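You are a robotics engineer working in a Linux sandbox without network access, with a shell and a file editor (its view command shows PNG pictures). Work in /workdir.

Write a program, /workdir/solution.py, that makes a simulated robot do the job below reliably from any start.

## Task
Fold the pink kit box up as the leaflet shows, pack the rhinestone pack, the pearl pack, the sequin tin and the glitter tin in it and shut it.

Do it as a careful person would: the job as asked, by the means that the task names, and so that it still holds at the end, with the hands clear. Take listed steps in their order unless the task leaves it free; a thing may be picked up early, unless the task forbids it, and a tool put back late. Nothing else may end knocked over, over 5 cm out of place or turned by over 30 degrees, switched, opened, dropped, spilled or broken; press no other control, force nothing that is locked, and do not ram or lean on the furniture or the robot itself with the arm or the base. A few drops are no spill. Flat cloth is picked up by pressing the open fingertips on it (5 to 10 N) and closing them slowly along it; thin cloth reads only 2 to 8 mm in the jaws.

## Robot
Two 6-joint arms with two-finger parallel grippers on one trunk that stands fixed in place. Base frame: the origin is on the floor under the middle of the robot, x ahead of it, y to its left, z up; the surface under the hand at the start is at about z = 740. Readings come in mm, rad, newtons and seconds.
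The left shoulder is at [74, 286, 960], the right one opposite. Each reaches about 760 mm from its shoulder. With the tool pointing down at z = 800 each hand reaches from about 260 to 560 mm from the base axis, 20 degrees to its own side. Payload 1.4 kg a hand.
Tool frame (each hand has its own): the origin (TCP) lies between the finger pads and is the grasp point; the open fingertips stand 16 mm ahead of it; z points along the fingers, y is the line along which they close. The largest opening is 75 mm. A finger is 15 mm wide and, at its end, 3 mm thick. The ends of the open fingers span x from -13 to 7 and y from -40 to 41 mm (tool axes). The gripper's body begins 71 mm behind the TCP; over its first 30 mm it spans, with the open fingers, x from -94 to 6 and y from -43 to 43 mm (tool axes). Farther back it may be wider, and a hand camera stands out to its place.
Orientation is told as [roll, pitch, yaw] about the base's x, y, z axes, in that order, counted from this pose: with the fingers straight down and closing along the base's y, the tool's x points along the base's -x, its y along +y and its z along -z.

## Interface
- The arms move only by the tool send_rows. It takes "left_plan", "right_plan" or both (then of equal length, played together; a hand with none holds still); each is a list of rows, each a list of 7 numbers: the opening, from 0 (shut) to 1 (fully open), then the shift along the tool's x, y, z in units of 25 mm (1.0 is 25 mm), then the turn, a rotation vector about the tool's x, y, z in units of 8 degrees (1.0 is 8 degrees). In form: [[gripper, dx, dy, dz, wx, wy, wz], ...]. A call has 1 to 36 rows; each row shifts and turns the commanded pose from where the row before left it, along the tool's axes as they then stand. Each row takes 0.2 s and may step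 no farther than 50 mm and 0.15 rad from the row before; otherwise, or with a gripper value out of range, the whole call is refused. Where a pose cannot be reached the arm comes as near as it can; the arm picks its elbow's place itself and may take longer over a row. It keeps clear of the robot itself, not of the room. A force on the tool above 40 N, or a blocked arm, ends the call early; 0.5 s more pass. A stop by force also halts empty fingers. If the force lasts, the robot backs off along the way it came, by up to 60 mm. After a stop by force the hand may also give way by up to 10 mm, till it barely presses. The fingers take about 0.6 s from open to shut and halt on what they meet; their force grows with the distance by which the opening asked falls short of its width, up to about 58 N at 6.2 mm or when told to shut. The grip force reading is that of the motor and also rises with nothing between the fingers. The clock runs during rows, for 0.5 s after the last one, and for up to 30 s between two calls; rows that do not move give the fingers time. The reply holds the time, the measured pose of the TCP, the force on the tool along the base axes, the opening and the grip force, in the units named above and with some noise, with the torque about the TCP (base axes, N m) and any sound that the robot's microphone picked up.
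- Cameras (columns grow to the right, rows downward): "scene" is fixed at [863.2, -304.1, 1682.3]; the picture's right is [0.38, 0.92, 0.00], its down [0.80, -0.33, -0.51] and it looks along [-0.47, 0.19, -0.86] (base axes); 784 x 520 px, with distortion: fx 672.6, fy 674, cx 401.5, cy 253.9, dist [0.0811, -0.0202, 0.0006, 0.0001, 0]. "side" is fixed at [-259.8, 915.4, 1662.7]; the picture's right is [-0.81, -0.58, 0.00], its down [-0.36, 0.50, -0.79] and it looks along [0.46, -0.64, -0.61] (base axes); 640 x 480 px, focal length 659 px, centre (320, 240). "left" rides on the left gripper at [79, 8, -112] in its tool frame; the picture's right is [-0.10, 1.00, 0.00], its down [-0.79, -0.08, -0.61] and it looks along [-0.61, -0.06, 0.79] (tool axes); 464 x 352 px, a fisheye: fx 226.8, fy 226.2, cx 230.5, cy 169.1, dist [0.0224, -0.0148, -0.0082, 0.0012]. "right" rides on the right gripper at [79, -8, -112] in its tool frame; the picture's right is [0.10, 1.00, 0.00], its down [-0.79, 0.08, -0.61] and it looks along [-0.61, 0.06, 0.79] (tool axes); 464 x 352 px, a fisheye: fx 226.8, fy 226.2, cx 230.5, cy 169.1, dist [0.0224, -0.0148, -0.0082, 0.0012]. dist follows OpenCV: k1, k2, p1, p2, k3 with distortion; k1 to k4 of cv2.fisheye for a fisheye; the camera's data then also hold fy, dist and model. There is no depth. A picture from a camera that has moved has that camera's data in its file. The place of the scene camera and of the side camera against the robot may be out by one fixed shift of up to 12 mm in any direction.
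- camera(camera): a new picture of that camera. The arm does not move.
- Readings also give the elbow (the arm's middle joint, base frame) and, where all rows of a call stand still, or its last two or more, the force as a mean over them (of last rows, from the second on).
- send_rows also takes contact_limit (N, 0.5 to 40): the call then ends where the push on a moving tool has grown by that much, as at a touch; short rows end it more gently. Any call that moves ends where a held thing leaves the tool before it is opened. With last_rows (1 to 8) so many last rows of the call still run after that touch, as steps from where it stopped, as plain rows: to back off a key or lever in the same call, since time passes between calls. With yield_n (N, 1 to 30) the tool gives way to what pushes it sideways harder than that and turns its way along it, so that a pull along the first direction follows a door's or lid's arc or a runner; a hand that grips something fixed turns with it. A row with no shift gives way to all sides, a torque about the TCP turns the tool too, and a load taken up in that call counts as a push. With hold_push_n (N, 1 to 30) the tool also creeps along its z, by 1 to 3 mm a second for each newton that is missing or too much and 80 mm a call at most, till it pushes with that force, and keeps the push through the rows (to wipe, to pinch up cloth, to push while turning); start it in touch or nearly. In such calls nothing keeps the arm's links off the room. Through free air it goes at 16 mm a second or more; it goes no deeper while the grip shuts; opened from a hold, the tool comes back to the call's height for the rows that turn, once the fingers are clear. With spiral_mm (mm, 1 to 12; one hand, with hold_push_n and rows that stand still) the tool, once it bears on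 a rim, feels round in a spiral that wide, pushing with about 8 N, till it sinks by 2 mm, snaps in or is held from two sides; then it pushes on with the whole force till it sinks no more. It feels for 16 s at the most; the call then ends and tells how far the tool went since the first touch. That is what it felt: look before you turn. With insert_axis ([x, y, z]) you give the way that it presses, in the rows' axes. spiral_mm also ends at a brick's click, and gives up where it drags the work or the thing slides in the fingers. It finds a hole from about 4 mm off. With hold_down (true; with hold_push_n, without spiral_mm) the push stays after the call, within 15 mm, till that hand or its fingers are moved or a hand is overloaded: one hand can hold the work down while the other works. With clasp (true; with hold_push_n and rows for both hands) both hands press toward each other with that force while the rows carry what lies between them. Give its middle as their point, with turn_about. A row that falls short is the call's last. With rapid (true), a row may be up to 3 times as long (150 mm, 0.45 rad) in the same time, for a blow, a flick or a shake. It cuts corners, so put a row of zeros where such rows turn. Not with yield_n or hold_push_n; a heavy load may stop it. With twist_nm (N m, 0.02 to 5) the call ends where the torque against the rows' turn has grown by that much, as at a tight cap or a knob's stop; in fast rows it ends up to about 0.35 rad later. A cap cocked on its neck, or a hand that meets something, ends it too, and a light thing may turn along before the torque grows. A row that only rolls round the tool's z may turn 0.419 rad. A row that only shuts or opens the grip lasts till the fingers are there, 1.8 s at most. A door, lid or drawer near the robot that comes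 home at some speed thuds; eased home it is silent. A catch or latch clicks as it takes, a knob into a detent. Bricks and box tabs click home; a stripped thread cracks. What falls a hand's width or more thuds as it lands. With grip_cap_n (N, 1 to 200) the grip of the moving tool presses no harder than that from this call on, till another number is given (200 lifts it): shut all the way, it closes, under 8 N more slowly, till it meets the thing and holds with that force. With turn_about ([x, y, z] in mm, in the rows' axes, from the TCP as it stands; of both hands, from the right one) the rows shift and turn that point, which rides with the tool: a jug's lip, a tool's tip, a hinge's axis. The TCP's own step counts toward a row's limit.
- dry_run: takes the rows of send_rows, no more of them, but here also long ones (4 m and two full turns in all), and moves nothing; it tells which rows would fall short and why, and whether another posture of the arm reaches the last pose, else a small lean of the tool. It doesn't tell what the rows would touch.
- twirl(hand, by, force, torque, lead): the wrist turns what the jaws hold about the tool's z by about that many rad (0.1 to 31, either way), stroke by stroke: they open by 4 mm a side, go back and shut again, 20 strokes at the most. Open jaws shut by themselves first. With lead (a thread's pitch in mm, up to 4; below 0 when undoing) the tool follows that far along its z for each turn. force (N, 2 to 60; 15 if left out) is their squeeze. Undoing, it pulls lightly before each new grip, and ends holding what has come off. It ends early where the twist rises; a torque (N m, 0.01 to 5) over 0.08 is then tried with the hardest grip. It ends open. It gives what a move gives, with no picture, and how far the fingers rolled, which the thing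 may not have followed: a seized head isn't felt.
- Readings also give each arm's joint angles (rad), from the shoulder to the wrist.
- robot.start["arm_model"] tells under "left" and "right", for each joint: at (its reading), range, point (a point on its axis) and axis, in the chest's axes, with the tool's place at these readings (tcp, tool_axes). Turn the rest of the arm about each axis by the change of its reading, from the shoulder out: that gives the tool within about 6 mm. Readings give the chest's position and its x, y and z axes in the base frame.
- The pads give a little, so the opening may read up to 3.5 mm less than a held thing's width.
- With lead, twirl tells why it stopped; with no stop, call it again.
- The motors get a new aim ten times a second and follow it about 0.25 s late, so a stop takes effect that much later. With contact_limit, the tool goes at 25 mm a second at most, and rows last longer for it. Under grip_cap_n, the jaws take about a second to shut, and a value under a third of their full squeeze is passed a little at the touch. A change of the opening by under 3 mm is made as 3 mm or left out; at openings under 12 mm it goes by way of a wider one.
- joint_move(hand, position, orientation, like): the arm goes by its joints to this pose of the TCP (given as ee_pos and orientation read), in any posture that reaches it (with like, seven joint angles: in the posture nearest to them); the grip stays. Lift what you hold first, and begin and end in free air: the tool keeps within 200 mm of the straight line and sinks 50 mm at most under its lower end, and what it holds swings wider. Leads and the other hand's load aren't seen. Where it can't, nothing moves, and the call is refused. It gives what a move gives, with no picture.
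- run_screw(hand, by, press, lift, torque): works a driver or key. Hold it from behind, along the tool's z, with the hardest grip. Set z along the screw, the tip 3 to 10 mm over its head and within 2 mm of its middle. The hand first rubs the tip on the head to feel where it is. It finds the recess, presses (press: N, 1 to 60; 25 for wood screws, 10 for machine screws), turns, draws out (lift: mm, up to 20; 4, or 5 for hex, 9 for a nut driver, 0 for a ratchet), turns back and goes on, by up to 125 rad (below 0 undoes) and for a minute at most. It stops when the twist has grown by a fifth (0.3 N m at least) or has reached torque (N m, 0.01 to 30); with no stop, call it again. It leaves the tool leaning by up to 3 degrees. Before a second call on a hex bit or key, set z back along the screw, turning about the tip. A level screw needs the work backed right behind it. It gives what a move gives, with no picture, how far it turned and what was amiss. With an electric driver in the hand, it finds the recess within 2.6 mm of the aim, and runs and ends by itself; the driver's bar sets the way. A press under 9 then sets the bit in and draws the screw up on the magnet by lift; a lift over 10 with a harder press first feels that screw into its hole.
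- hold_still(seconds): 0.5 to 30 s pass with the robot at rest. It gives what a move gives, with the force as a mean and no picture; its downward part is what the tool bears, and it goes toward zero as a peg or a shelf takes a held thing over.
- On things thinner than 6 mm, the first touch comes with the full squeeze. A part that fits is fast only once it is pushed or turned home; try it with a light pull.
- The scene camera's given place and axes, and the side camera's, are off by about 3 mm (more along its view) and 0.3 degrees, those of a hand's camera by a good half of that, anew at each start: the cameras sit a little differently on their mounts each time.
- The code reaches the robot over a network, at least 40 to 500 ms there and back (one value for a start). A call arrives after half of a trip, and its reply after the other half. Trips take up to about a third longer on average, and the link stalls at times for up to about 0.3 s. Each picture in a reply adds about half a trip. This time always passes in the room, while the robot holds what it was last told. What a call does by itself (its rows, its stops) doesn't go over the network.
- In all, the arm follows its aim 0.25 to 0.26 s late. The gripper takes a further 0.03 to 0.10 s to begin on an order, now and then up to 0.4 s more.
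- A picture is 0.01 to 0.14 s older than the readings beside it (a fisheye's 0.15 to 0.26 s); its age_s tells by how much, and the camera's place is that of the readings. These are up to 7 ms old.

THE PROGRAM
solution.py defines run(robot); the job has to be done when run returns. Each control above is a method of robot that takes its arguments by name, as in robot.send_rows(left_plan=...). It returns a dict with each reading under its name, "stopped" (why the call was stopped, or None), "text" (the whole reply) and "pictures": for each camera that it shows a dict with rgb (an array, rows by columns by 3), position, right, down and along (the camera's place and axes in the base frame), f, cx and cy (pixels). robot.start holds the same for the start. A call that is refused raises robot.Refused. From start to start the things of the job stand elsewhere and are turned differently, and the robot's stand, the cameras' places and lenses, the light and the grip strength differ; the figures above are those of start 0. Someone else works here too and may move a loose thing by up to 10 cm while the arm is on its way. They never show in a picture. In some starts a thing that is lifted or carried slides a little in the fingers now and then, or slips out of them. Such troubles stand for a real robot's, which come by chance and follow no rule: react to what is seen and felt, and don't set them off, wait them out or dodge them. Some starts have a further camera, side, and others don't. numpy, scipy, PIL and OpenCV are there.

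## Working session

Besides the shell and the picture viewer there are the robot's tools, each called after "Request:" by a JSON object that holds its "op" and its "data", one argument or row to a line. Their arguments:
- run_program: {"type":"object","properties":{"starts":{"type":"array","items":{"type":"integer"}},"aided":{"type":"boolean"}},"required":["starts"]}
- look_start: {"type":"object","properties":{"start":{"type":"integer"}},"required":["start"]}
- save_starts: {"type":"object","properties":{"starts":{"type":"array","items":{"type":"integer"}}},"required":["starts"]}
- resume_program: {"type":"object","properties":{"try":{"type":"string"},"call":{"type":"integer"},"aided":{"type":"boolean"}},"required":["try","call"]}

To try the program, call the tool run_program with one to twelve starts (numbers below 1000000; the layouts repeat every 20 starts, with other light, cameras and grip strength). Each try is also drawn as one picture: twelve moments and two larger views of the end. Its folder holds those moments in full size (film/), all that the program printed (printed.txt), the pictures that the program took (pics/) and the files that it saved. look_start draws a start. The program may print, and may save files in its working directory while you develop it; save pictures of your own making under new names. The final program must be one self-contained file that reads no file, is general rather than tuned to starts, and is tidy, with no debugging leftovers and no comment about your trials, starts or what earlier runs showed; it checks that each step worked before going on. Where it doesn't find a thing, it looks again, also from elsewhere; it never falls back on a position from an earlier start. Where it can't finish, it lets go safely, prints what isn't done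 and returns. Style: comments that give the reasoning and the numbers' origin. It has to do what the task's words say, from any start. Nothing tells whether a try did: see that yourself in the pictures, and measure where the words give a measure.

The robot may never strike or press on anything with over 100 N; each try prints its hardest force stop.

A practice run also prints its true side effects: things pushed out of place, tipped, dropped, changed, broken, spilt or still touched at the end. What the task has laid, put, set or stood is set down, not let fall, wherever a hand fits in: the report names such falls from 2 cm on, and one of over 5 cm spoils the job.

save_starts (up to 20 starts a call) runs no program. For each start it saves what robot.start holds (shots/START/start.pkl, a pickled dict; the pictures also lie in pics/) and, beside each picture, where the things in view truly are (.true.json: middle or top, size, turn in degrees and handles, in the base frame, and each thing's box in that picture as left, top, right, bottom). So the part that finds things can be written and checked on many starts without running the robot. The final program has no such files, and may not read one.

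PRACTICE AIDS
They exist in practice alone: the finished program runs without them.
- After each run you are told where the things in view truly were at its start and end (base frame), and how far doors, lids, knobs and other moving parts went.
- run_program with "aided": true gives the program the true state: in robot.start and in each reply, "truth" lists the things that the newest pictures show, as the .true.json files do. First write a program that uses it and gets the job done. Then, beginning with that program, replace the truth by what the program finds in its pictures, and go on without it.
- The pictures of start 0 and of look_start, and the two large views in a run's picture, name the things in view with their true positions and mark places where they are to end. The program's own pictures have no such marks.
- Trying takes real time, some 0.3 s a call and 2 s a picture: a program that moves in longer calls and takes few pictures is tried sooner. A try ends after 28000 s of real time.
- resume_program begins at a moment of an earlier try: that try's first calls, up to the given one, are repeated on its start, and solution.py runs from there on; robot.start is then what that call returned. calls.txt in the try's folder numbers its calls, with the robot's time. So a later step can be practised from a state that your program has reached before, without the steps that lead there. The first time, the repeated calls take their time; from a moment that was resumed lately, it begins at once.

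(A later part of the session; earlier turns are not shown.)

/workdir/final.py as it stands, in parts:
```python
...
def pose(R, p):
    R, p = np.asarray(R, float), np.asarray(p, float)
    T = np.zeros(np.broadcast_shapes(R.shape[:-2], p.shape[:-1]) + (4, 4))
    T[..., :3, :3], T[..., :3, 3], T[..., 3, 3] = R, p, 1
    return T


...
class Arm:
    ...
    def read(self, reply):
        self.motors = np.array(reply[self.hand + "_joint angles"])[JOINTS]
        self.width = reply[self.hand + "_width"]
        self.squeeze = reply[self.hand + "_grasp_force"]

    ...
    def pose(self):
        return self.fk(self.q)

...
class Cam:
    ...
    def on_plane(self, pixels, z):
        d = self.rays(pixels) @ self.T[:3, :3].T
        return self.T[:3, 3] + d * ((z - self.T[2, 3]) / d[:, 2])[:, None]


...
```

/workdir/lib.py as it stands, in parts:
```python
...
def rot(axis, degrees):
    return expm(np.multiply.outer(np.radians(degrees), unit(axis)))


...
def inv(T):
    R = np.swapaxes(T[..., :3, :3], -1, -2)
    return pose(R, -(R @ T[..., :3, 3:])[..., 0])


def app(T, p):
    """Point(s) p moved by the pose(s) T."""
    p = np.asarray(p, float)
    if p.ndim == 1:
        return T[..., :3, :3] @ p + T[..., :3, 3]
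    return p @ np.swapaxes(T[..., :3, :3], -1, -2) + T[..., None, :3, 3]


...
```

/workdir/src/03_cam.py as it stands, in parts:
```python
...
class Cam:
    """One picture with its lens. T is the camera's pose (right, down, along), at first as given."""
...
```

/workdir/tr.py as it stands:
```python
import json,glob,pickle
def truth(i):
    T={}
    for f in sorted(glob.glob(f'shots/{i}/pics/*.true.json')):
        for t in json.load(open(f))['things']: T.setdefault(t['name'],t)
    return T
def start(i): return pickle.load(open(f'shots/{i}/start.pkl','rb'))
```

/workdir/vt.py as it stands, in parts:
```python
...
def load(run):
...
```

```bash
cd /workdir && cat src/12_pack.py src/13_shut.py; cat mock2.py; cat t4.py
```

```text
# ---------------------------------------------------------------- packing

FLOOR = LEVEL + 1.5
SLOTS = [(u, 2 + v) for u, v in itertools.product((-31, 31), (34, -34))]  # quarters of the box's floor
PAD = np.array([-4, 0, 9])  # in tool axes, the middle of the part of a pad that gets beside a thing


def plan_pack(rig, box, thing):
    """A pack is taken across its 42 mm. The hand leans only about the jaws' line, alike at both ends, so it stays level."""
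    middle, ways = thing.T[:3, 3], []
    taken = [other.in_box[:2, 3] for other in rig.things if other.in_box is not None]
    slots = np.array([slot for slot in SLOTS if all(np.linalg.norm(slot - at) > 45 for at in taken)] or SLOTS, float)
    turns = np.arange(0, 360, 30) if thing.round else np.array([0, 180])
    pick, place, by, slot = grid(heading(thing.T[:3, 1]) + turns, heading(box.T[:3, 0]) + np.arange(0, 360, 90),
                                 [0, -10, 10, -20, 20, -30, 30], np.arange(len(slots)))

    def held_at(point, yaw, level):
        """The fingertips' lowest corner is at this level."""
        R = lean(yaw, yaw, by)
        p = point - R @ PAD
        p[:, 2] = level - np.minimum((R @ [5, 0, 16])[:, 2], (R @ [-10, 0, 16])[:, 2])
        return pose(R, p)

    # The fingertips stay 3.5 mm above whatever lies under them.
    jaws = np.array([np.r_[polar(32, yaw + 90), 0] for yaw in pick])
    over_board = np.maximum(inside(rig.board, middle + jaws), inside(rig.board, middle - jaws)) > -14
    bottom = middle[2] - 9
    level = np.maximum(bottom, np.where(over_board, LEVEL - 1.5, 0)) + 3.5
    grasp = held_at(middle, pick, level)
    put = held_at(app(box.T, np.pad(slots[slot], ((0, 0), (0, 1)))), place, FLOOR + level - bottom)
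    G = np.stack([shift(65 * Z) @ grasp, grasp, put, shift(68 * Z) @ put], 1)
    # The far slots are filled first, and the packs lie lengthwise, which leaves room for the fingers between the rows.
    crosswise = abs(np.sin(np.radians(place - heading(box.T[:3, 1]))))
    cost = 0.35 * abs(by) + 2 * (level - bottom - 3.5) + 6 * crosswise * (not thing.round) - 0.03 * slots[slot] @ [0.5, 1]
    for arm in rig.arms:
        ways += rig.ways(arm, G, cost, 56, [box], [], but=[thing.name])[:1]
    return best(ways, f"pack the {thing.name}")


def is_packed(rig, thing):
    """Flat on the box's floor, and far enough from its walls to let the lid's wings and flap by."""
    corners = app(inv(rig.box.T) @ thing.T, thing.corners)
    return bool((np.abs(corners[:, :2] - [0, 6]) < [70, 73]).all())


def pick(rig, thing, way):
    """Finds the thing again from just above it, takes it and lifts it. Returns the way that it then goes."""
    for _ in tries(4, f"the {thing.name} keeps moving"):
        rig.park(rig.other(way.arm))
        rig.travel(way.arm, way.poses[0], 75)
        if not thing.find([rig.view(way.arm.hand)], rig.board, rig.box):
            find_thing(rig, thing)
        way = plan_pack(rig, rig.box, thing)
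        distance, angle = gap(way.arm.goal, way.poses[0])
        if distance < 15 and angle < 0.6:
            break
    arm = way.arm
    arm.to(way.poses[0], 10, grip=64, rows=2).to(shift(22 * Z) @ way.poses[1], 12).to(way.poses[1], 6).to()
    rig.play()
    arm.to(grip=0, rows=7)
    rig.play(grip_cap_n=20)
    if arm.width < 12:
        raise Failed(f"the {thing.name} was missed")
    return way


def carry(rig, thing, way):
    """Sets the thing down in its slot, or back where it was if the way there fails. It is never dropped."""
    arm, in_hand = way.arm, inv(way.poses[1]) @ thing.T
    thing.T = None
    for above, down in ((way.poses[3], way.poses[2]), (way.poses[0], way.poses[1])):
        try:
            rig.travel(arm, above, floor=840)
            arm.to(shift(14 * Z) @ down, 10).to(down, 4, -4 * Z).to(rows=2)
            rig.play()
            break
        except Slipped:
            raise
        except Failed as trouble:
            print("putting it back:", trouble)
            arm.cancel()
    thing.T = arm.pose @ in_hand
    arm.to(push=0 * Z, grip=arm.width + 1).to(grip=min(75, arm.width + 13), rows=3).to(above, 12)
    rig.play(grip_cap_n=200)


def pack(rig, thing):
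    for _ in tries(5, f"the {thing.name} is not packed"):
        with rig.recovering():
            find_thing(rig, thing)
            way = pick(rig, thing, bring(rig, lambda box: plan_pack(rig, box, thing), (380, 30)))
            carry(rig, thing, way)
            if thing.find(rig.look([rig.view(way.arm.hand)]), rig.board, rig.box) and is_packed(rig, thing):
                thing.in_box = inv(rig.box.T) @ thing.T
                return


# ---------------------------------------------------------------- shutting

LID_FLAPS = ["lid flap", "left lid wing", "right lid wing"]
LID = carried("back wall")
TRAY = [name for name in NAMES if name not in LID]
LID_STATES = [{"back wall": wall, "lid": lid} for wall, lid in zip(*grid(np.arange(0, 91, 6.0), np.arange(0, 97, 6.0)))]
WALL, LID_LENGTH, BOX_LENGTH = 53, 163.5, 173


def behind_lid(angle, radius):
    """x and z, from the back wall's crease, of a fingertip behind the lid. Up to 90 degrees the wall turns, then the lid."""
    if angle <= 90:
        return polar(radius + WALL, angle) + polar(5, angle - 90)
    return polar(radius, angle) + [4 * math.sin(math.radians(angle)), WALL - 1.5 * math.cos(math.radians(angle))]


def straddle(ajar):
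    """The open jaws with the inner fingertip on the lid and the outer one behind the back wall, 12 mm below its top."""
    outer, along = np.array([3.5, WALL - 12]), polar(1, 180 - ajar)
    p = polar(1.5, 90 - ajar) + [0, WALL] - outer
    p = p + along * (math.sqrt((p @ along) ** 2 - p @ p + 75 ** 2) - p @ along)
    return *(outer + p), heading(-p), 75


def on_flap(ajar, flap):
    """x and z, from the front wall's crease, of the shut fingertips on the flap's face, 27 mm down it."""
    return (polar(LID_LENGTH, ajar) + polar(27, ajar - flap) + polar(1.5, ajar - flap + 90)) + [2.5 - BOX_LENGTH, WALL - 1.5]


def lid_path():
    """In under the lid's end, up behind it and down with it, the fingers leaning so that only their tips touch."""
    path = [(255, 130, -52, 0), (250, 22, -52, 0), (195, 22, -52, 0), (180, 40, -52, 0)]
    path += [(*behind_lid(angle, np.interp(angle, [90, 136], [120, 58])), np.interp(angle, [45, 80, 110, 142], [-52, -42, -42, -28]), 0)
             for angle in range(22, 143, 6)]
    return path + [(*behind_lid(142, 58), tilt, 75) for tilt in (-28, -44)] + [straddle(ajar) for ajar in (36, 32, 26, 20, 16, 12, 0)]


def tuck_path(flap):
    """The flap is pushed in past the front wall by its face; its edge would stick on a finger."""
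    points = ([on_flap(32, flap) + [28, 25]] + [on_flap(32, angle) for angle in np.linspace(flap - 15, 110, 6)]
              + [on_flap(ajar, 110) for ajar in (26, 20, 16, 12)] + [on_flap(12, 110) + [50, 15]])
    return [(*point, -35, 0) for point in points]


def front_grips(rig, arm, box):
    """Ways to tip the tray up by its front wall, and then to hook a fingertip over that wall, clear of the lid's flap."""
    F, (flip, roll) = box.crease("front wall"), grid([1, -1], ROLLS)
    grip, hook = jaws_at(F, 0, flip, roll, 0, 0, -3.5, 30), jaws_at(F, 0, flip, roll, -35, 10, -5, 55)
    G = np.stack([grip @ shift(-45 * Z), grip, rolled(box.T, -88, 13) @ grip, shift(18 * Z) @ hook, hook], 1)
    return rig.ways(arm, G, 0.2 * abs(roll), 28, [box], [], but=FRONT + EARS[2:] + ["base"], push=15)


def plan_shut(rig, box):
    """The arm on the lid's side brings the lid over. The other one holds the tray and then tucks the flap in."""
    arm = min(rig.arms, key=lambda arm: np.linalg.norm(arm.foot - app(box.T, [0, 300, 0])))
    other = rig.other(arm)
    way = best(along_crease(rig, arm, box, "back wall", lid_path(), 0, NAMES, push=6), "bring the lid over")
    holder = best(front_grips(rig, other, box), "hold the tray")
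    tucker = best(along_crease(rig, other, box, "front wall", tuck_path(box.angles["lid flap"]), 0, NAMES), "tuck the flap in")
    clear = min(rig.mutual(arm, way.q[:-6], 75, holder.q[-1], 10).min(), rig.mutual(arm, way.q[-5:-1], 75, tucker.q[-5:-1], 0).min())
    if clear < 5:
        raise Failed("the arms would meet over the lid")
    return way._replace(score=0.5 * (way.score + holder.score + tucker.score) + 0.4 * short(clear, 30), holder=holder)


def bring_lid_over(rig, way):
    """Leaves the lid some 36 degrees ajar, held down by the inner fingertip, with the outer one behind the back wall."""
    arm, holder, hold = way.arm, way.holder.arm, way.holder.poses
    flat = app(rig.box.frames()["lid"], [0, 303, 0])[2] < LEVEL + 42
    rig.park(arm)
    if flat:
        rig.grip(way.holder)
        holder.to(hold[2], 4)
        rig.play()
    rig.travel(arm, way.poses[0], 0, floor=900)
    arm.to(way.poses[1], 15).to(way.poses[2], 10)
    rig.play()
    if flat:
        holder.to(hold[1], 4).to(grip=24, rows=3).to(hold[0], 15)
        rig.play()
    else:
        rig.travel(holder, hold[0], 24)
    rig.look([rig.view(holder.hand)], only=TRAY)  # the tray shifts as it is put down
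    hold, F = best(front_grips(rig, holder, rig.box), "hold the tray").poses, rig.box.crease("back wall")
    holder.to(hold[3], 15, grip=10).to(hold[4], 4, -3 * Z).to(push=-15 * Z)
    rig.play()
    for x, z, tilt, width in lid_path()[3:-6]:
        arm.to(jaws_at(F, 0, *way.choice, tilt, width, x, z), 12 if width == 0 else 8, grip=width, rows=1 if width == 0 else 5)
    rig.box = rig.box.folded({"back wall": 90, "lid": 51})
    rig.play()
    away = -rig.box.T[:3, 1]
    holder.to(push=0 * Z).to(shift(15 * away + 10 * Z) @ hold[4], 8).to(shift(60 * away + 30 * Z) @ hold[4], 20, grip=0)
    holder.to(shift(90 * away + 70 * Z) @ hold[4], 15)
    rig.play()


def tuck(rig, way):
    """The flap is held in, past upright, until its edge is below the front wall's top; then it rubs down that wall."""
    arm, tucker = way.arm, rig.other(way.arm)
    F = rig.box.crease("back wall")
    lid = [jaws_at(F, 0, *way.choice, tilt, width, x, z) for x, z, tilt, width in lid_path()[-6:]]
    arm.touch = app(inv(lid[0]), app(F, [straddle(32)[0], 0, straddle(32)[1]]))
    arm.to(lid[0], 4, -2 * Z)
    rig.play()
    rig.box = rig.box.folded({"lid": 54})
    rig.look([rig.view(tucker.hand)], any_angle("lid", 44, 64), any_angle("lid flap", 40, 90))
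    push = best(along_crease(rig, tucker, rig.box, "front wall", tuck_path(rig.box.angles["lid flap"]), 0, NAMES), "tuck the flap in").poses
    inward = rig.box.T[:3, 1]
    tucker.to(push[0], 12).to(push[1], 6)
    for G, force in zip(push[2:7], (0, 1.5, 2.5, 3.5, 4)):
        tucker.to(G, 4, force * inward)
    rig.play()
    for G, beside in zip(lid[1:], push[7:-1]):
        arm.to(G, 4, -4 * Z, rows=5)
        tucker.to(beside, 4, rows=5)
        rig.play()
    tucker.to(push[-1], 8, 0 * Z)
    rig.play()
    arm.to(lid[-1], 3, -12 * Z)
    rig.play()
    rig.wait(8)
    arm.to(push=0 * Z).to(shift(70 * Z + 5 * inward) @ arm.goal, 8).to(shift(40 * Z + 90 * inward) @ arm.goal, 20)
    rig.box = rig.box.folded({"back wall": 89, "lid": 92, "lid flap": 86})
    rig.play()


def is_shut(box):
    return box.angles["back wall"] > 80 and box.angles["back wall"] + box.angles["lid"] > 174


def shut(rig):
    for tried in tries(4, "the lid does not stay shut"):
        with rig.recovering():
            rig.park(*rig.arms)
            rig.look([], LID_STATES, any_angle("lid flap", 40, 110))
            if tried:
                offset = rig.box.T[:3, :3] @ [-60, -130, 230]
                rig.look([rig.peer(app(rig.box.T, [0, -50, 50]), offset)], LID_STATES, any_angle("lid flap", 40, 110))
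                if is_shut(rig.box):
                    return
            way = bring(rig, lambda box: plan_shut(rig, box))
            bring_lid_over(rig, way)
            tuck(rig, way)


# ---------------------------------------------------------------- the job

def run(robot):
    rig = Rig(robot)
    steps = [("finding the blank", get_ready), ("the sides", raise_sides), ("the ears", fold_ears),
             ("the front wall", raise_front), ("the inner wall", lock_front)]
    steps += [(f"the {name}", lambda rig, name=name: raise_flap(rig, name)) for name in LID_FLAPS]
    steps += [(f"packing the {thing.name}", lambda rig, i=i: pack(rig, rig.things[i])) for i, thing in enumerate(rig.things)]
    steps += [("shutting the lid", shut)]
    for i, (what, step) in enumerate(steps):
        try:
            step(rig)
        except Failed as trouble:
            rig.let_go()
            print(f"Gave up: {trouble}. Not done: {', '.join(what for what, _ in steps[i:])}.")
            break
        print("Done:", what)
    with contextlib.suppress(Failed):
        rig.park(*rig.arms)
"""Kinematic dry run of src/: looks are no-ops, the arms follow perfectly.  usage: mock2.py starts [seed]"""
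import sys,glob,os,time,io,contextlib,traceback
os.environ['OMP_NUM_THREADS']=os.environ['OPENBLAS_NUM_THREADS']='1'
exec(compile(''.join(open(f).read() for f in sorted(glob.glob('src/*.py'))),'final.py','exec'))
open('final.py','w').write(''.join(open(f).read() for f in sorted(glob.glob('src/*.py'))))
from tr import *
V=os.environ.get('V');seed=int(sys.argv[2]) if len(sys.argv)>2 else 0
class Robot:
    class Refused(Exception): pass
    def __init__(s,n): s.start=start(n);s.last=dict(s.start);s.t=0;s.pics=0;s.worst={}
    def reply(s): return s.last|dict(stopped=None,text='')
    def send_rows(s,**k):
        s.t+=.8
        for a in s.rig.arms:
            if (p:=k.get(a.hand+'_plan')):
                assert 1<=len(p)<=36 and np.isfinite(p).all()
                s.last[a.hand+'_joint angles']=list(np.insert(a.sent[0]-a.backlash*a.way,2,0));s.last[a.hand+'_width']=75*p[-1][0] or 40*(sys._getframe(3).f_code.co_name=='pick');s.last[a.hand+'_grasp_force']=10;n=len(p)
                want=a.nominal(np.clip(a.sent[0]+(LAG-a.backlash)*a.way+a.give(*a.sent[:2]),a.limits[:,0]+.02,a.limits[:,1]-.02))
                if gap(a.command,want)[0]>2: note('CLIPPED',a.hand,np.round(gap(a.command,want),2),sys._getframe(3).f_code.co_name)
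        s.t+=.2*n;L,R=s.rig.arms;c=s.rig.mutual(L,L.sent[0],L.sent[2],R.sent[0],R.sent[2])
        if c<8: note('CLOSE',round(c),sys._getframe(3).f_code.co_name)
        return s.reply()
    def hold_still(s,seconds): s.t+=seconds+.3;return s.reply()
def note(*x): print(*x)
def get_ready(rig):
    T=truth(N);b=T['pink kit box'];bd=T['teal project board'];rig.robot.rig=rig;rng=np.random.default_rng(seed*100+N)
    M=shift(np.r_[rng.uniform(-12,12,2),0]*(seed>0))
    rig.box=Box(M@pose(rot(Z,b['yaw']),b['centre'][:2]+[750.5]));rig.board=M@pose(rot(Z,(bd['yaw']+180)%180-90),bd['centre'][:2]+[750.5])
    for a in rig.arms: a.set_errors(ERROR_MEAN+ERROR_SPREAD*rng.normal(size=36)*.6*(seed>0))
    for t in rig.things: t.T=M@pose(rot(Z,T[t.name]['yaw']),T[t.name]['centre'])
    rig.park(*rig.arms)
def view(rig,c): rig.robot.pics+=1;rig.robot.t+=.8*(c not in rig.eyes)+.4
def look(rig,views=(),*d,only=None): rig.fixed_views();return []
Rig.view,Rig.look=view,look;Thing.find=lambda *a:True
_drag,_bring,_fold=drag,bring,Pinch.fold
def drag(rig,T): print('drag(%d,%d,%d)'%(*T[:2,3],heading(T[:3,0])),end=' ');_drag(rig,T)
def bring(rig,plan,*a,**k):
    w=_bring(rig,plan,*a,**k);f=sys._getframe(1).f_code.co_name
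    if f!='raise_flap' or V: print(f'{f[:5]}:{w.arm.hand[0]}{w.score:.0f}',end=' ')
    return w
def fold(p,*a): print(p.arm.hand[0]+'%.0f'%plan_pinch(p.rig,p.rig.box,p.name).score,end=' ');_fold(p,*a)
Pinch.fold=fold
for N in (range(20) if sys.argv[1]=='all' else map(int,sys.argv[1].split(','))):
    r=Robot(N);out=io.StringIO();t0=time.time()
    try:
        with contextlib.redirect_stdout(out): run(r)
    except Exception: print(''.join(traceback.format_exc().split('\n',3)[3:])[-1100:])
    L=[l.split('Done:')[0] if 'Done:' in l else l for l in out.getvalue().split('\n')];L=[l for i,l in enumerate(L) if l and l not in L[:i]]
    print(N,f'[{r.t:.0f}s {r.pics}p cpu {time.time()-t0:.0f}]','| '.join(L)[:int(os.environ.get('W',700))],flush=True)
import sys;sys.argv=['','']
src=open('mock2.py').read();exec(src[:src.index('for N in (range(20)')])
for N,name in((2,1),(4,1),(13,1),(18,1),(8,1),(3,1),(14,3)):
    r=Robot(N);rig=Rig(r);get_ready(rig);t=rig.things[name];a=rig.right;print(N,t.name,t.T[:3,3].round(),round(heading(t.T[:3,1])),'az',round(heading(t.T[:3,3]-a.foot)))
    for turn in(0,90,180,270):
        o=[]
        for by in(-30,-20,-10,0,10,20,30):
            h=heading(t.T[:3,1])+turn;R=lean(h,h,by);G=pose(R,t.T[:3,3]+10*Z);G=np.stack([G,shift(65*Z)@G]);q,sp=a.ik(G);o.append('%.2f/%.2f/%d'%(*sp,rig.room(a,*a.balls(q,60)).min()) if sp[0]>0 else '-')
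        print('  ',turn,*o)
print(a.limits, q)
```

```bash
cd /workdir && cat tr.py b2.py | head -50; python3 - <<'E'
from tr import *
import numpy as np
for i in range(20):
    T=truth(i);b=T['pink kit box'];bd=T['teal project board']
    print(i,np.round(b['centre'][:2]).astype(int),round(b['yaw']),'bd',np.round(bd['centre'][:2]).astype(int),round(bd['yaw']),*[ '%s(%d,%d,%d;%d,t%d)'%(n[:2],*T[n]['centre'],T[n]['yaw'],T[n].get('tilt',0)) for n in ('rhinestone pack','pearl pack','sequin tin','glitter tin')])
E
python3 t4.py
```

```text
import json,glob,pickle
def truth(i):
    T={}
    for f in sorted(glob.glob(f'shots/{i}/pics/*.true.json')):
        for t in json.load(open(f))['things']: T.setdefault(t['name'],t)
    return T
def start(i): return pickle.load(open(f'shots/{i}/start.pkl','rb'))
from tr import *
import numpy as np
for i in range(20):
    T=truth(i);b=T['pink kit box'];bd=T['teal project board'];c=np.array(b['centre'][:2]);y=np.radians(b['yaw']);R=np.array([[np.cos(y),-np.sin(y)],[np.sin(y),np.cos(y)]])
    o=(np.array(bd['centre'][:2])-c)@R
    it=[(T[n]['centre'][:2]-c)@R for n in('rhinestone pack','pearl pack','sequin tin','glitter tin') if n in T]
    lf=[(k,np.round((np.array(t['centre'][:2])-c)@R)) for k,t in T.items() if 'leaf' in k or 'sheet' in k or 'instr' in k]
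    print(i,c.round(),round(b['yaw']),'board',o.round(),round((bd['yaw']-b['yaw'])%180-90),' '.join('(%d,%d)'%tuple(p) for p in it),lf and lf[0][1],'side' in start(i)['pictures'])
print(sorted({k for i in range(20) for k in truth(i) if 'kit box' not in k}))
0 [410 119] 3 bd [375  58] -89 rh(325,-286,758;16,t0) pe(462,-312,758;48,t0) se(332,-145,758;22,t0) gl(333,-395,755;-139,t16)
1 [434 218] -1 bd [434 220] -91 rh(310,-183,758;163,t0) pe(413,-173,758;26,t0) se(552,-68,758;44,t0) gl(405,-14,758;-172,t0)
2 [435  95] 1 bd [435  97] -89 rh(433,-180,758;103,t0) pe(596,-248,758;6,t0) se(570,-108,758;125,t0) gl(520,-332,758;0,t0)
3 [329 206] 1 bd [329 208] -89 rh(293,-128,758;169,t0) pe(479,-104,758;-178,t0) se(368,-44,758;-78,t0) gl(402,-238,756;10,t20)
4 [312 225] 45 bd [311 226] -45 rh(590,157,758;-46,t0) pe(670,80,758;-162,t0) se(559,-159,756;76,t20) gl(682,-35,756;-134,t20)
5 [430 196] 0 bd [430 198] -90 rh(417,-246,757;-126,t15) pe(565,-83,758;139,t0) se(501,-235,758;134,t0) gl(291,-110,758;102,t0)
6 [440 167] 0 bd [440 168] -90 rh(596,-144,758;93,t0) pe(475,-93,758;-92,t0) se(582,-37,758;-108,t0) gl(300,-36,758;-17,t0)
7 [339  39] 0 bd [339  41] -90 rh(278,-278,758;-155,t0) pe(355,-290,758;149,t0) se(456,-175,758;76,t0) gl(327,-390,758;-168,t0)
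8 [379 113] -8 bd [380  61] -89 rh(365,-150,758;-9,t0) pe(541,-336,758;-99,t0) se(435,-390,755;114,t16) gl(250,-241,758;-27,t0)
9 [380 204] 0 bd [380 205] -90 rh(255,-89,758;27,t0) pe(447,-211,758;-174,t0) se(256,-172,758;64,t0) gl(374,-170,758;103,t0)
10 [385  65] -1 bd [385  67] -91 rh(365,-179,758;112,t0) pe(265,-118,758;-83,t0) se(279,-210,758;-78,t0) gl(260,-299,758;15,t0)
11 [324 164] 0 bd [324 165] -90 rh(209,-123,758;90,t0) pe(244,-227,758;128,t0) se(465,-60,758;7,t0) gl(196,-34,758;-149,t0)
12 [326  94] 0 bd [326  96] -90 rh(318,-343,758;-109,t0) pe(212,-263,758;-25,t0) se(458,-101,758;158,t0) gl(403,-201,758;-61,t0)
13 [482  85] -1 bd [482  87] -91 rh(495,-371,754;96,t13) pe(601,-332,758;-74,t0) se(356,-104,758;-71,t0) gl(622,-206,758;113,t0)
14 [322 184] 0 bd [322 186] -90 rh(266,-251,758;14,t0) pe(352,-157,758;-177,t0) se(262,-146,758;162,t0) gl(480,-151,758;-158,t0)
15 [384 194] 0 bd [384 195] -90 rh(464,-261,755;-58,t11) pe(342,-219,758;148,t0) se(516,-17,758;-41,t0) gl(284,-95,758;142,t0)
16 [446 139] -3 bd [425 100] -90 rh(332,-138,758;150,t0) pe(547,-125,758;-88,t0) se(463,-104,758;135,t0) gl(320,-41,758;156,t0)
17 [430  88] 0 bd [430  90] -90 rh(417,-209,758;-67,t0) pe(392,-367,755;-145,t10) se(514,-203,758;-36,t0) gl(295,-295,758;129,t0)
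18 [393 225] -7 bd [381 145] -89 rh(261,-136,758;84,t0) pe(508,-223,758;-52,t0) se(293,-289,758;-67,t0) gl(487,-20,758;-47,t0)
19 [422 193] 0 bd [422 194] -90 rh(378,-250,757;-17,t14) pe(481,-218,758;142,t0) se(400,-75,758;63,t0) gl(290,-150,758;-160,t0)
2 pearl pack [ 596. -248.  758.] 96 az 6
   0 0.14/-0.10/4 0.23/-0.03/4 0.25/-0.00/5 0.21/-0.03/4 0.11/-0.09/-1 - -
   90 1.20/1.13/25 0.97/0.78/9 0.21/-0.04/-8 - - - -
   180 0.12/-0.11/4 0.22/-0.03/4 0.25/-0.00/4 0.22/-0.02/4 0.13/-0.08/4 - -
   270 - - - - - - -
4 pearl pack [670.  80. 758.] -72 az 32
   0 - - - - - - -
   90 - - - - - - -
   180 - - - - - - -
   270 - - - - - - -
13 pearl pack [ 601. -332.  758.] 16 az -3
   0 - - - - - - -
   90 0.68/0.48/32 0.47/0.22/31 0.16/-0.09/30 - - - -
   180 1.17/1.07/37 0.92/0.73/29 0.14/-0.11/12 - - - -
   270 - - 0.17/-0.07/31 0.23/0.23/31 0.28/0.28/31 0.32/0.32/28 0.36/0.36/16
18 pearl pack [ 508. -223.  758.] 38 az 10
   0 - - - - - - -
   90 0.93/0.89/37 0.97/0.77/35 0.85/0.65/23 0.70/0.51/11 0.54/0.35/-5 0.34/0.16/-27 0.07/-0.12/-48
   180 1.15/1.22/37 1.18/0.98/32 0.91/0.72/17 0.64/0.45/3 0.32/0.12/-17 - -
   270 - - 0.03/0.03/40 0.10/0.10/38 0.16/0.16/33 0.21/0.21/28 0.25/0.25/16
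8 pearl pack [ 541. -336.  758.] -9 az -4
   0 - - - - - - -
   90 0.29/0.29/0 0.37/0.37/5 0.44/0.44/5 0.50/0.50/6 0.57/0.51/6 0.63/0.50/6 0.63/0.47/5
   180 1.24/1.27/23 1.16/0.96/7 0.84/0.65/-9 0.48/0.28/-28 - - -
   270 0.47/0.47/6 0.54/0.50/6 0.60/0.49/5 0.66/0.47/3 0.61/0.43/-6 0.54/0.36/-17 0.44/0.27/-30
3 pearl pack [ 479. -104.  758.] -88 az 25
   0 0.86/0.82/14 0.90/0.72/14 0.81/0.61/14 0.67/0.48/14 0.52/0.34/13 0.33/0.16/13 0.04/-0.14/8
   90 - - - - - - -
   180 - 0.01/0.01/14 0.09/0.09/14 0.16/0.16/14 0.22/0.22/13 0.27/0.27/10 0.32/0.32/1
   270 1.18/1.24/36 1.17/0.97/20 0.89/0.69/3 0.59/0.40/-15 0.17/-0.03/-49 - -
14 glitter tin [ 480. -151.  758.] -68 az 20
   0 0.34/0.34/-8 0.42/0.42/3 0.50/0.50/3 0.56/0.56/3 0.63/0.59/4 0.70/0.57/4 0.69/0.52/4
   90 - - - - - - -
   180 0.40/0.40/3 0.48/0.48/2 0.55/0.55/0 0.62/0.59/-9 0.69/0.57/-21 0.71/0.53/-38 0.64/0.47/-55
   270 1.05/1.12/14 1.26/1.05/0 0.96/0.76/-16 0.65/0.46/-32 0.30/0.10/-57 - -
[[-2.58309  3.01942]
 [-1.53589  2.05949]
 [ 0.03491  3.05433]
 [-1.53589  1.53589]
 [ 0.03491  3.10669]
 [-2.05949  2.05949]] [[ 0.36266067  1.57091739  0.23025741  1.80368682  1.58149395 -0.01856378]
 [ 0.36266067  1.45626729  0.23025741  1.91833693  1.58149395 -0.01856378]]
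```

```bash
cd /workdir && python3 - <<'E'
from tr import *
import numpy as np,cv2
ims=[]
for i in (2,4,13,8,18,3):
    s=start(i);ims.append(cv2.resize(s['pictures']['scene']['rgb'],None,fx=.75,fy=.75,interpolation=cv2.INTER_AREA))
im=np.vstack([np.hstack(ims[k:k+3]) for k in (0,3)]);cv2.imwrite('v/a.png',im[...,::-1])
print({k:(v['centre'],v.get('size'),v.get('yaw')) for k,v in truth(2).items() if 'kit box' not in k})
E
```

```text
{'rhinestone pack': ([433.0, -180.0, 758.0], [42.0, 60.0, 18.0], 103.0), 'pearl pack': ([596.0, -248.0, 758.0], [42.0, 60.0, 18.0], 6.0), 'sequin tin': ([570.0, -108.0, 758.0], [45.0, 45.0, 18.0], 125.0), 'glitter tin': ([520.0, -332.0, 758.0], [45.0, 45.0, 18.0], 0.0), 'teal project board': ([435.0, 97.0, 744.0], [880.0, 340.0, 9.0], -89.0)}
```

View /workdir/v/a.png

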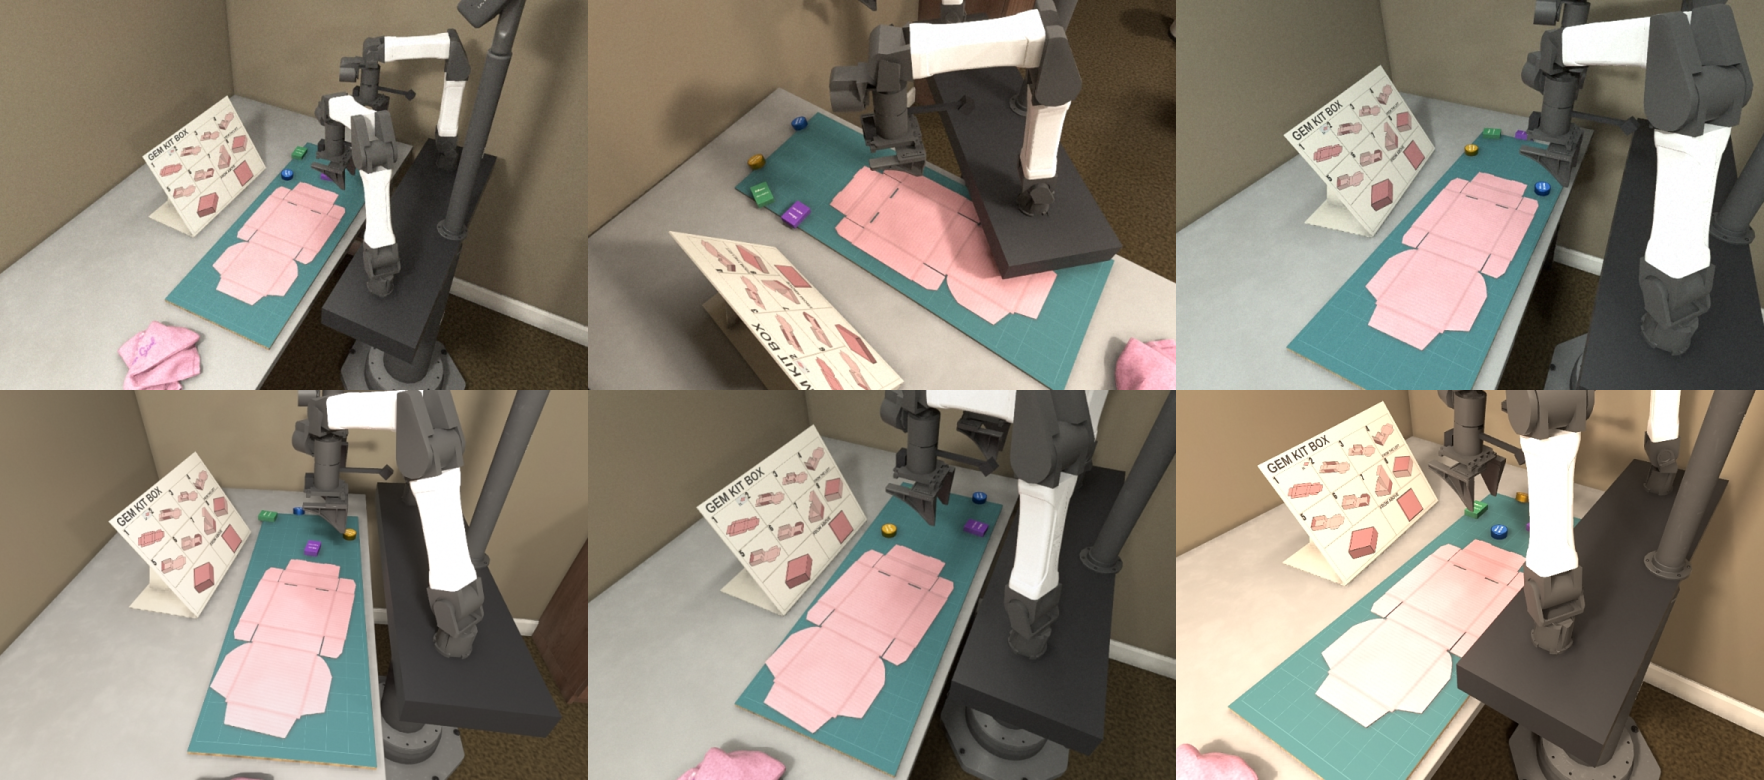

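```bash
cd /workdir && cat > t5.py <<'E'
import glob
exec(''.join(open(f).read() for f in sorted(glob.glob('src/*.py'))))
from tr import *
for i,px in {2:[(197,237),(268,168)],13:[(192,235),(259,168)],8:[(204,226),(252,147)],18:[(217,223),(277,129)],3:[(176,206),(262,122)]}.items():
    c=Cam(start(i)['pictures']['scene']);T=truth(i);bd=T['teal project board'];b=T['pink kit box']
    B=pose(rot(Z,(bd['yaw']+180)%180-90),bd['centre']);p=c.on_plane(np.array(px)/.75,740)
    print(i,app(inv(B),p).round()[:,:2].tolist(),app(inv(B),b['centre'])[:2].round())
E
python3 t5.py
```

```text
2 [[256.0, 196.0], [237.0, -223.0]] [-0. -2.]
13 [[199.0, 152.0], [190.0, -164.0]] [ 0. -2.]
8 [[236.0, 100.0], [182.0, -284.0]] [-0. 52.]
18 [[165.0, 183.0], [194.0, -211.0]] [13. 80.]
3 [[198.0, 110.0], [244.0, -277.0]] [-0. -2.]
```

```bash
cd /workdir && cat mk.sh; grep -n "def mark" -A14 dev.py | head -40; ls runs/045_start10 | head; head -5 runs/045_start10/calls.txt; tail -3 runs/045_start10/calls.txt; df -h . | tail -1; du -sh runs; python3 - <<'E'
import json
print(json.load(open('shots/2/pics/000_scene.true.json'))['things'][:4])
E
```

```text
#!/bin/bash
# usage: mk.sh exp.py [checkpoint.pkl]
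cat head.py geo.py arm.py camc.py box.py see.py flat.py dev.py dev2.py dev3.py dev4.py > lib.py; cat lib.py $1 > solution.py
[ -n "$2" ] && echo "CK='$(base64 -w0 $2)'" >> solution.py
python3 -m py_compile solution.py
105:    def mark(s,name):
106-        d={k:v for k,v in s.__dict__.items() if k not in('robot','log','r','L','R','arms','truth','box')};d['boxstate']=(s.box.T,s.box.angles)
107-        pickle.dump(dict(rig=d,arms={h:a.__dict__ for h,a in s.arms.items()}),open(f'ck_{name}.pkl','wb'));print('MARK',name,s.calls)
108-    def save(s): pickle.dump(s.log,open('log.pkl','wb'))
109-def restore(c,robot=None):
110-    D=Rig.__new__(Rig);D.__dict__.update(c['rig']);D.robot=robot;D.log=[];D.arms={}
111-    for h,d in c['arms'].items(): a=Arm.__new__(Arm);a.__dict__=dict(queue=[],push=np.zeros(3),trim=np.zeros(6),touch=TIP,q_sent=d['q_goal'])|d;D.arms[h]=a;a.grip=a.grip*75 if 'queue' not in d else a.grip
112-    if hasattr(D,'boxstate'): D.box=Box(*D.boxstate)
113-    D.L,D.R=D.arms['left'],D.arms['right'];return D
114-def resume(robot):
115-    import base64
116-    D=restore(pickle.loads(base64.b64decode(CK)),robot)
117-    return D
118-def truth_box(T):
119-    t=[x for x in T if x['name']=='pink kit box'][0];return pose(rot(Z,t['yaw']),t['centre'][:2]+[750.5])
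calls.txt
ck_c.pkl
ck_end.pkl
film
film.png
log.pkl
pics
printed.txt
solution.py
1 4.4 s send_rows
2 7.8 s send_rows
3 8.6 s send_rows
4 8.7 s camera
5 14.4 s send_rows
683 1388.1 s camera
684 1413.7 s hold_still
685 1413.7 s camera
/dev/vda        252G  2.4G   79G   3% /
924M	runs
[{'name': 'pink kit box', 'centre': [435.0, 95.0, 750.0], 'size': [163.0, 173.0, 3.0], 'yaw': 1.0, 'tilt': 0, 'foot_top_z': [749.0, 752.0], 'box': [344, 265, 436, 331]}, {'name': 'rhinestone pack', 'centre': [433.0, -180.0, 758.0], 'size': [42.0, 60.0, 18.0], 'yaw': 103.0, 'tilt': 0, 'foot_top_z': [749.0, 767.0], 'box': [428, 231, 444, 242]}, {'name': 'pink kit box inside', 'top': [435.0, 97.0, 752.0], 'size': [136.0, 136.0], 'yaw': 1.0}, {'name': 'pearl pack', 'centre': [596.0, -248.0, 758.0], 'size': [42.0, 60.0, 18.0], 'yaw': 6.0, 'tilt': 0, 'foot_top_z': [749.0, 767.0], 'box': [388, 194, 410, 214]}]
```

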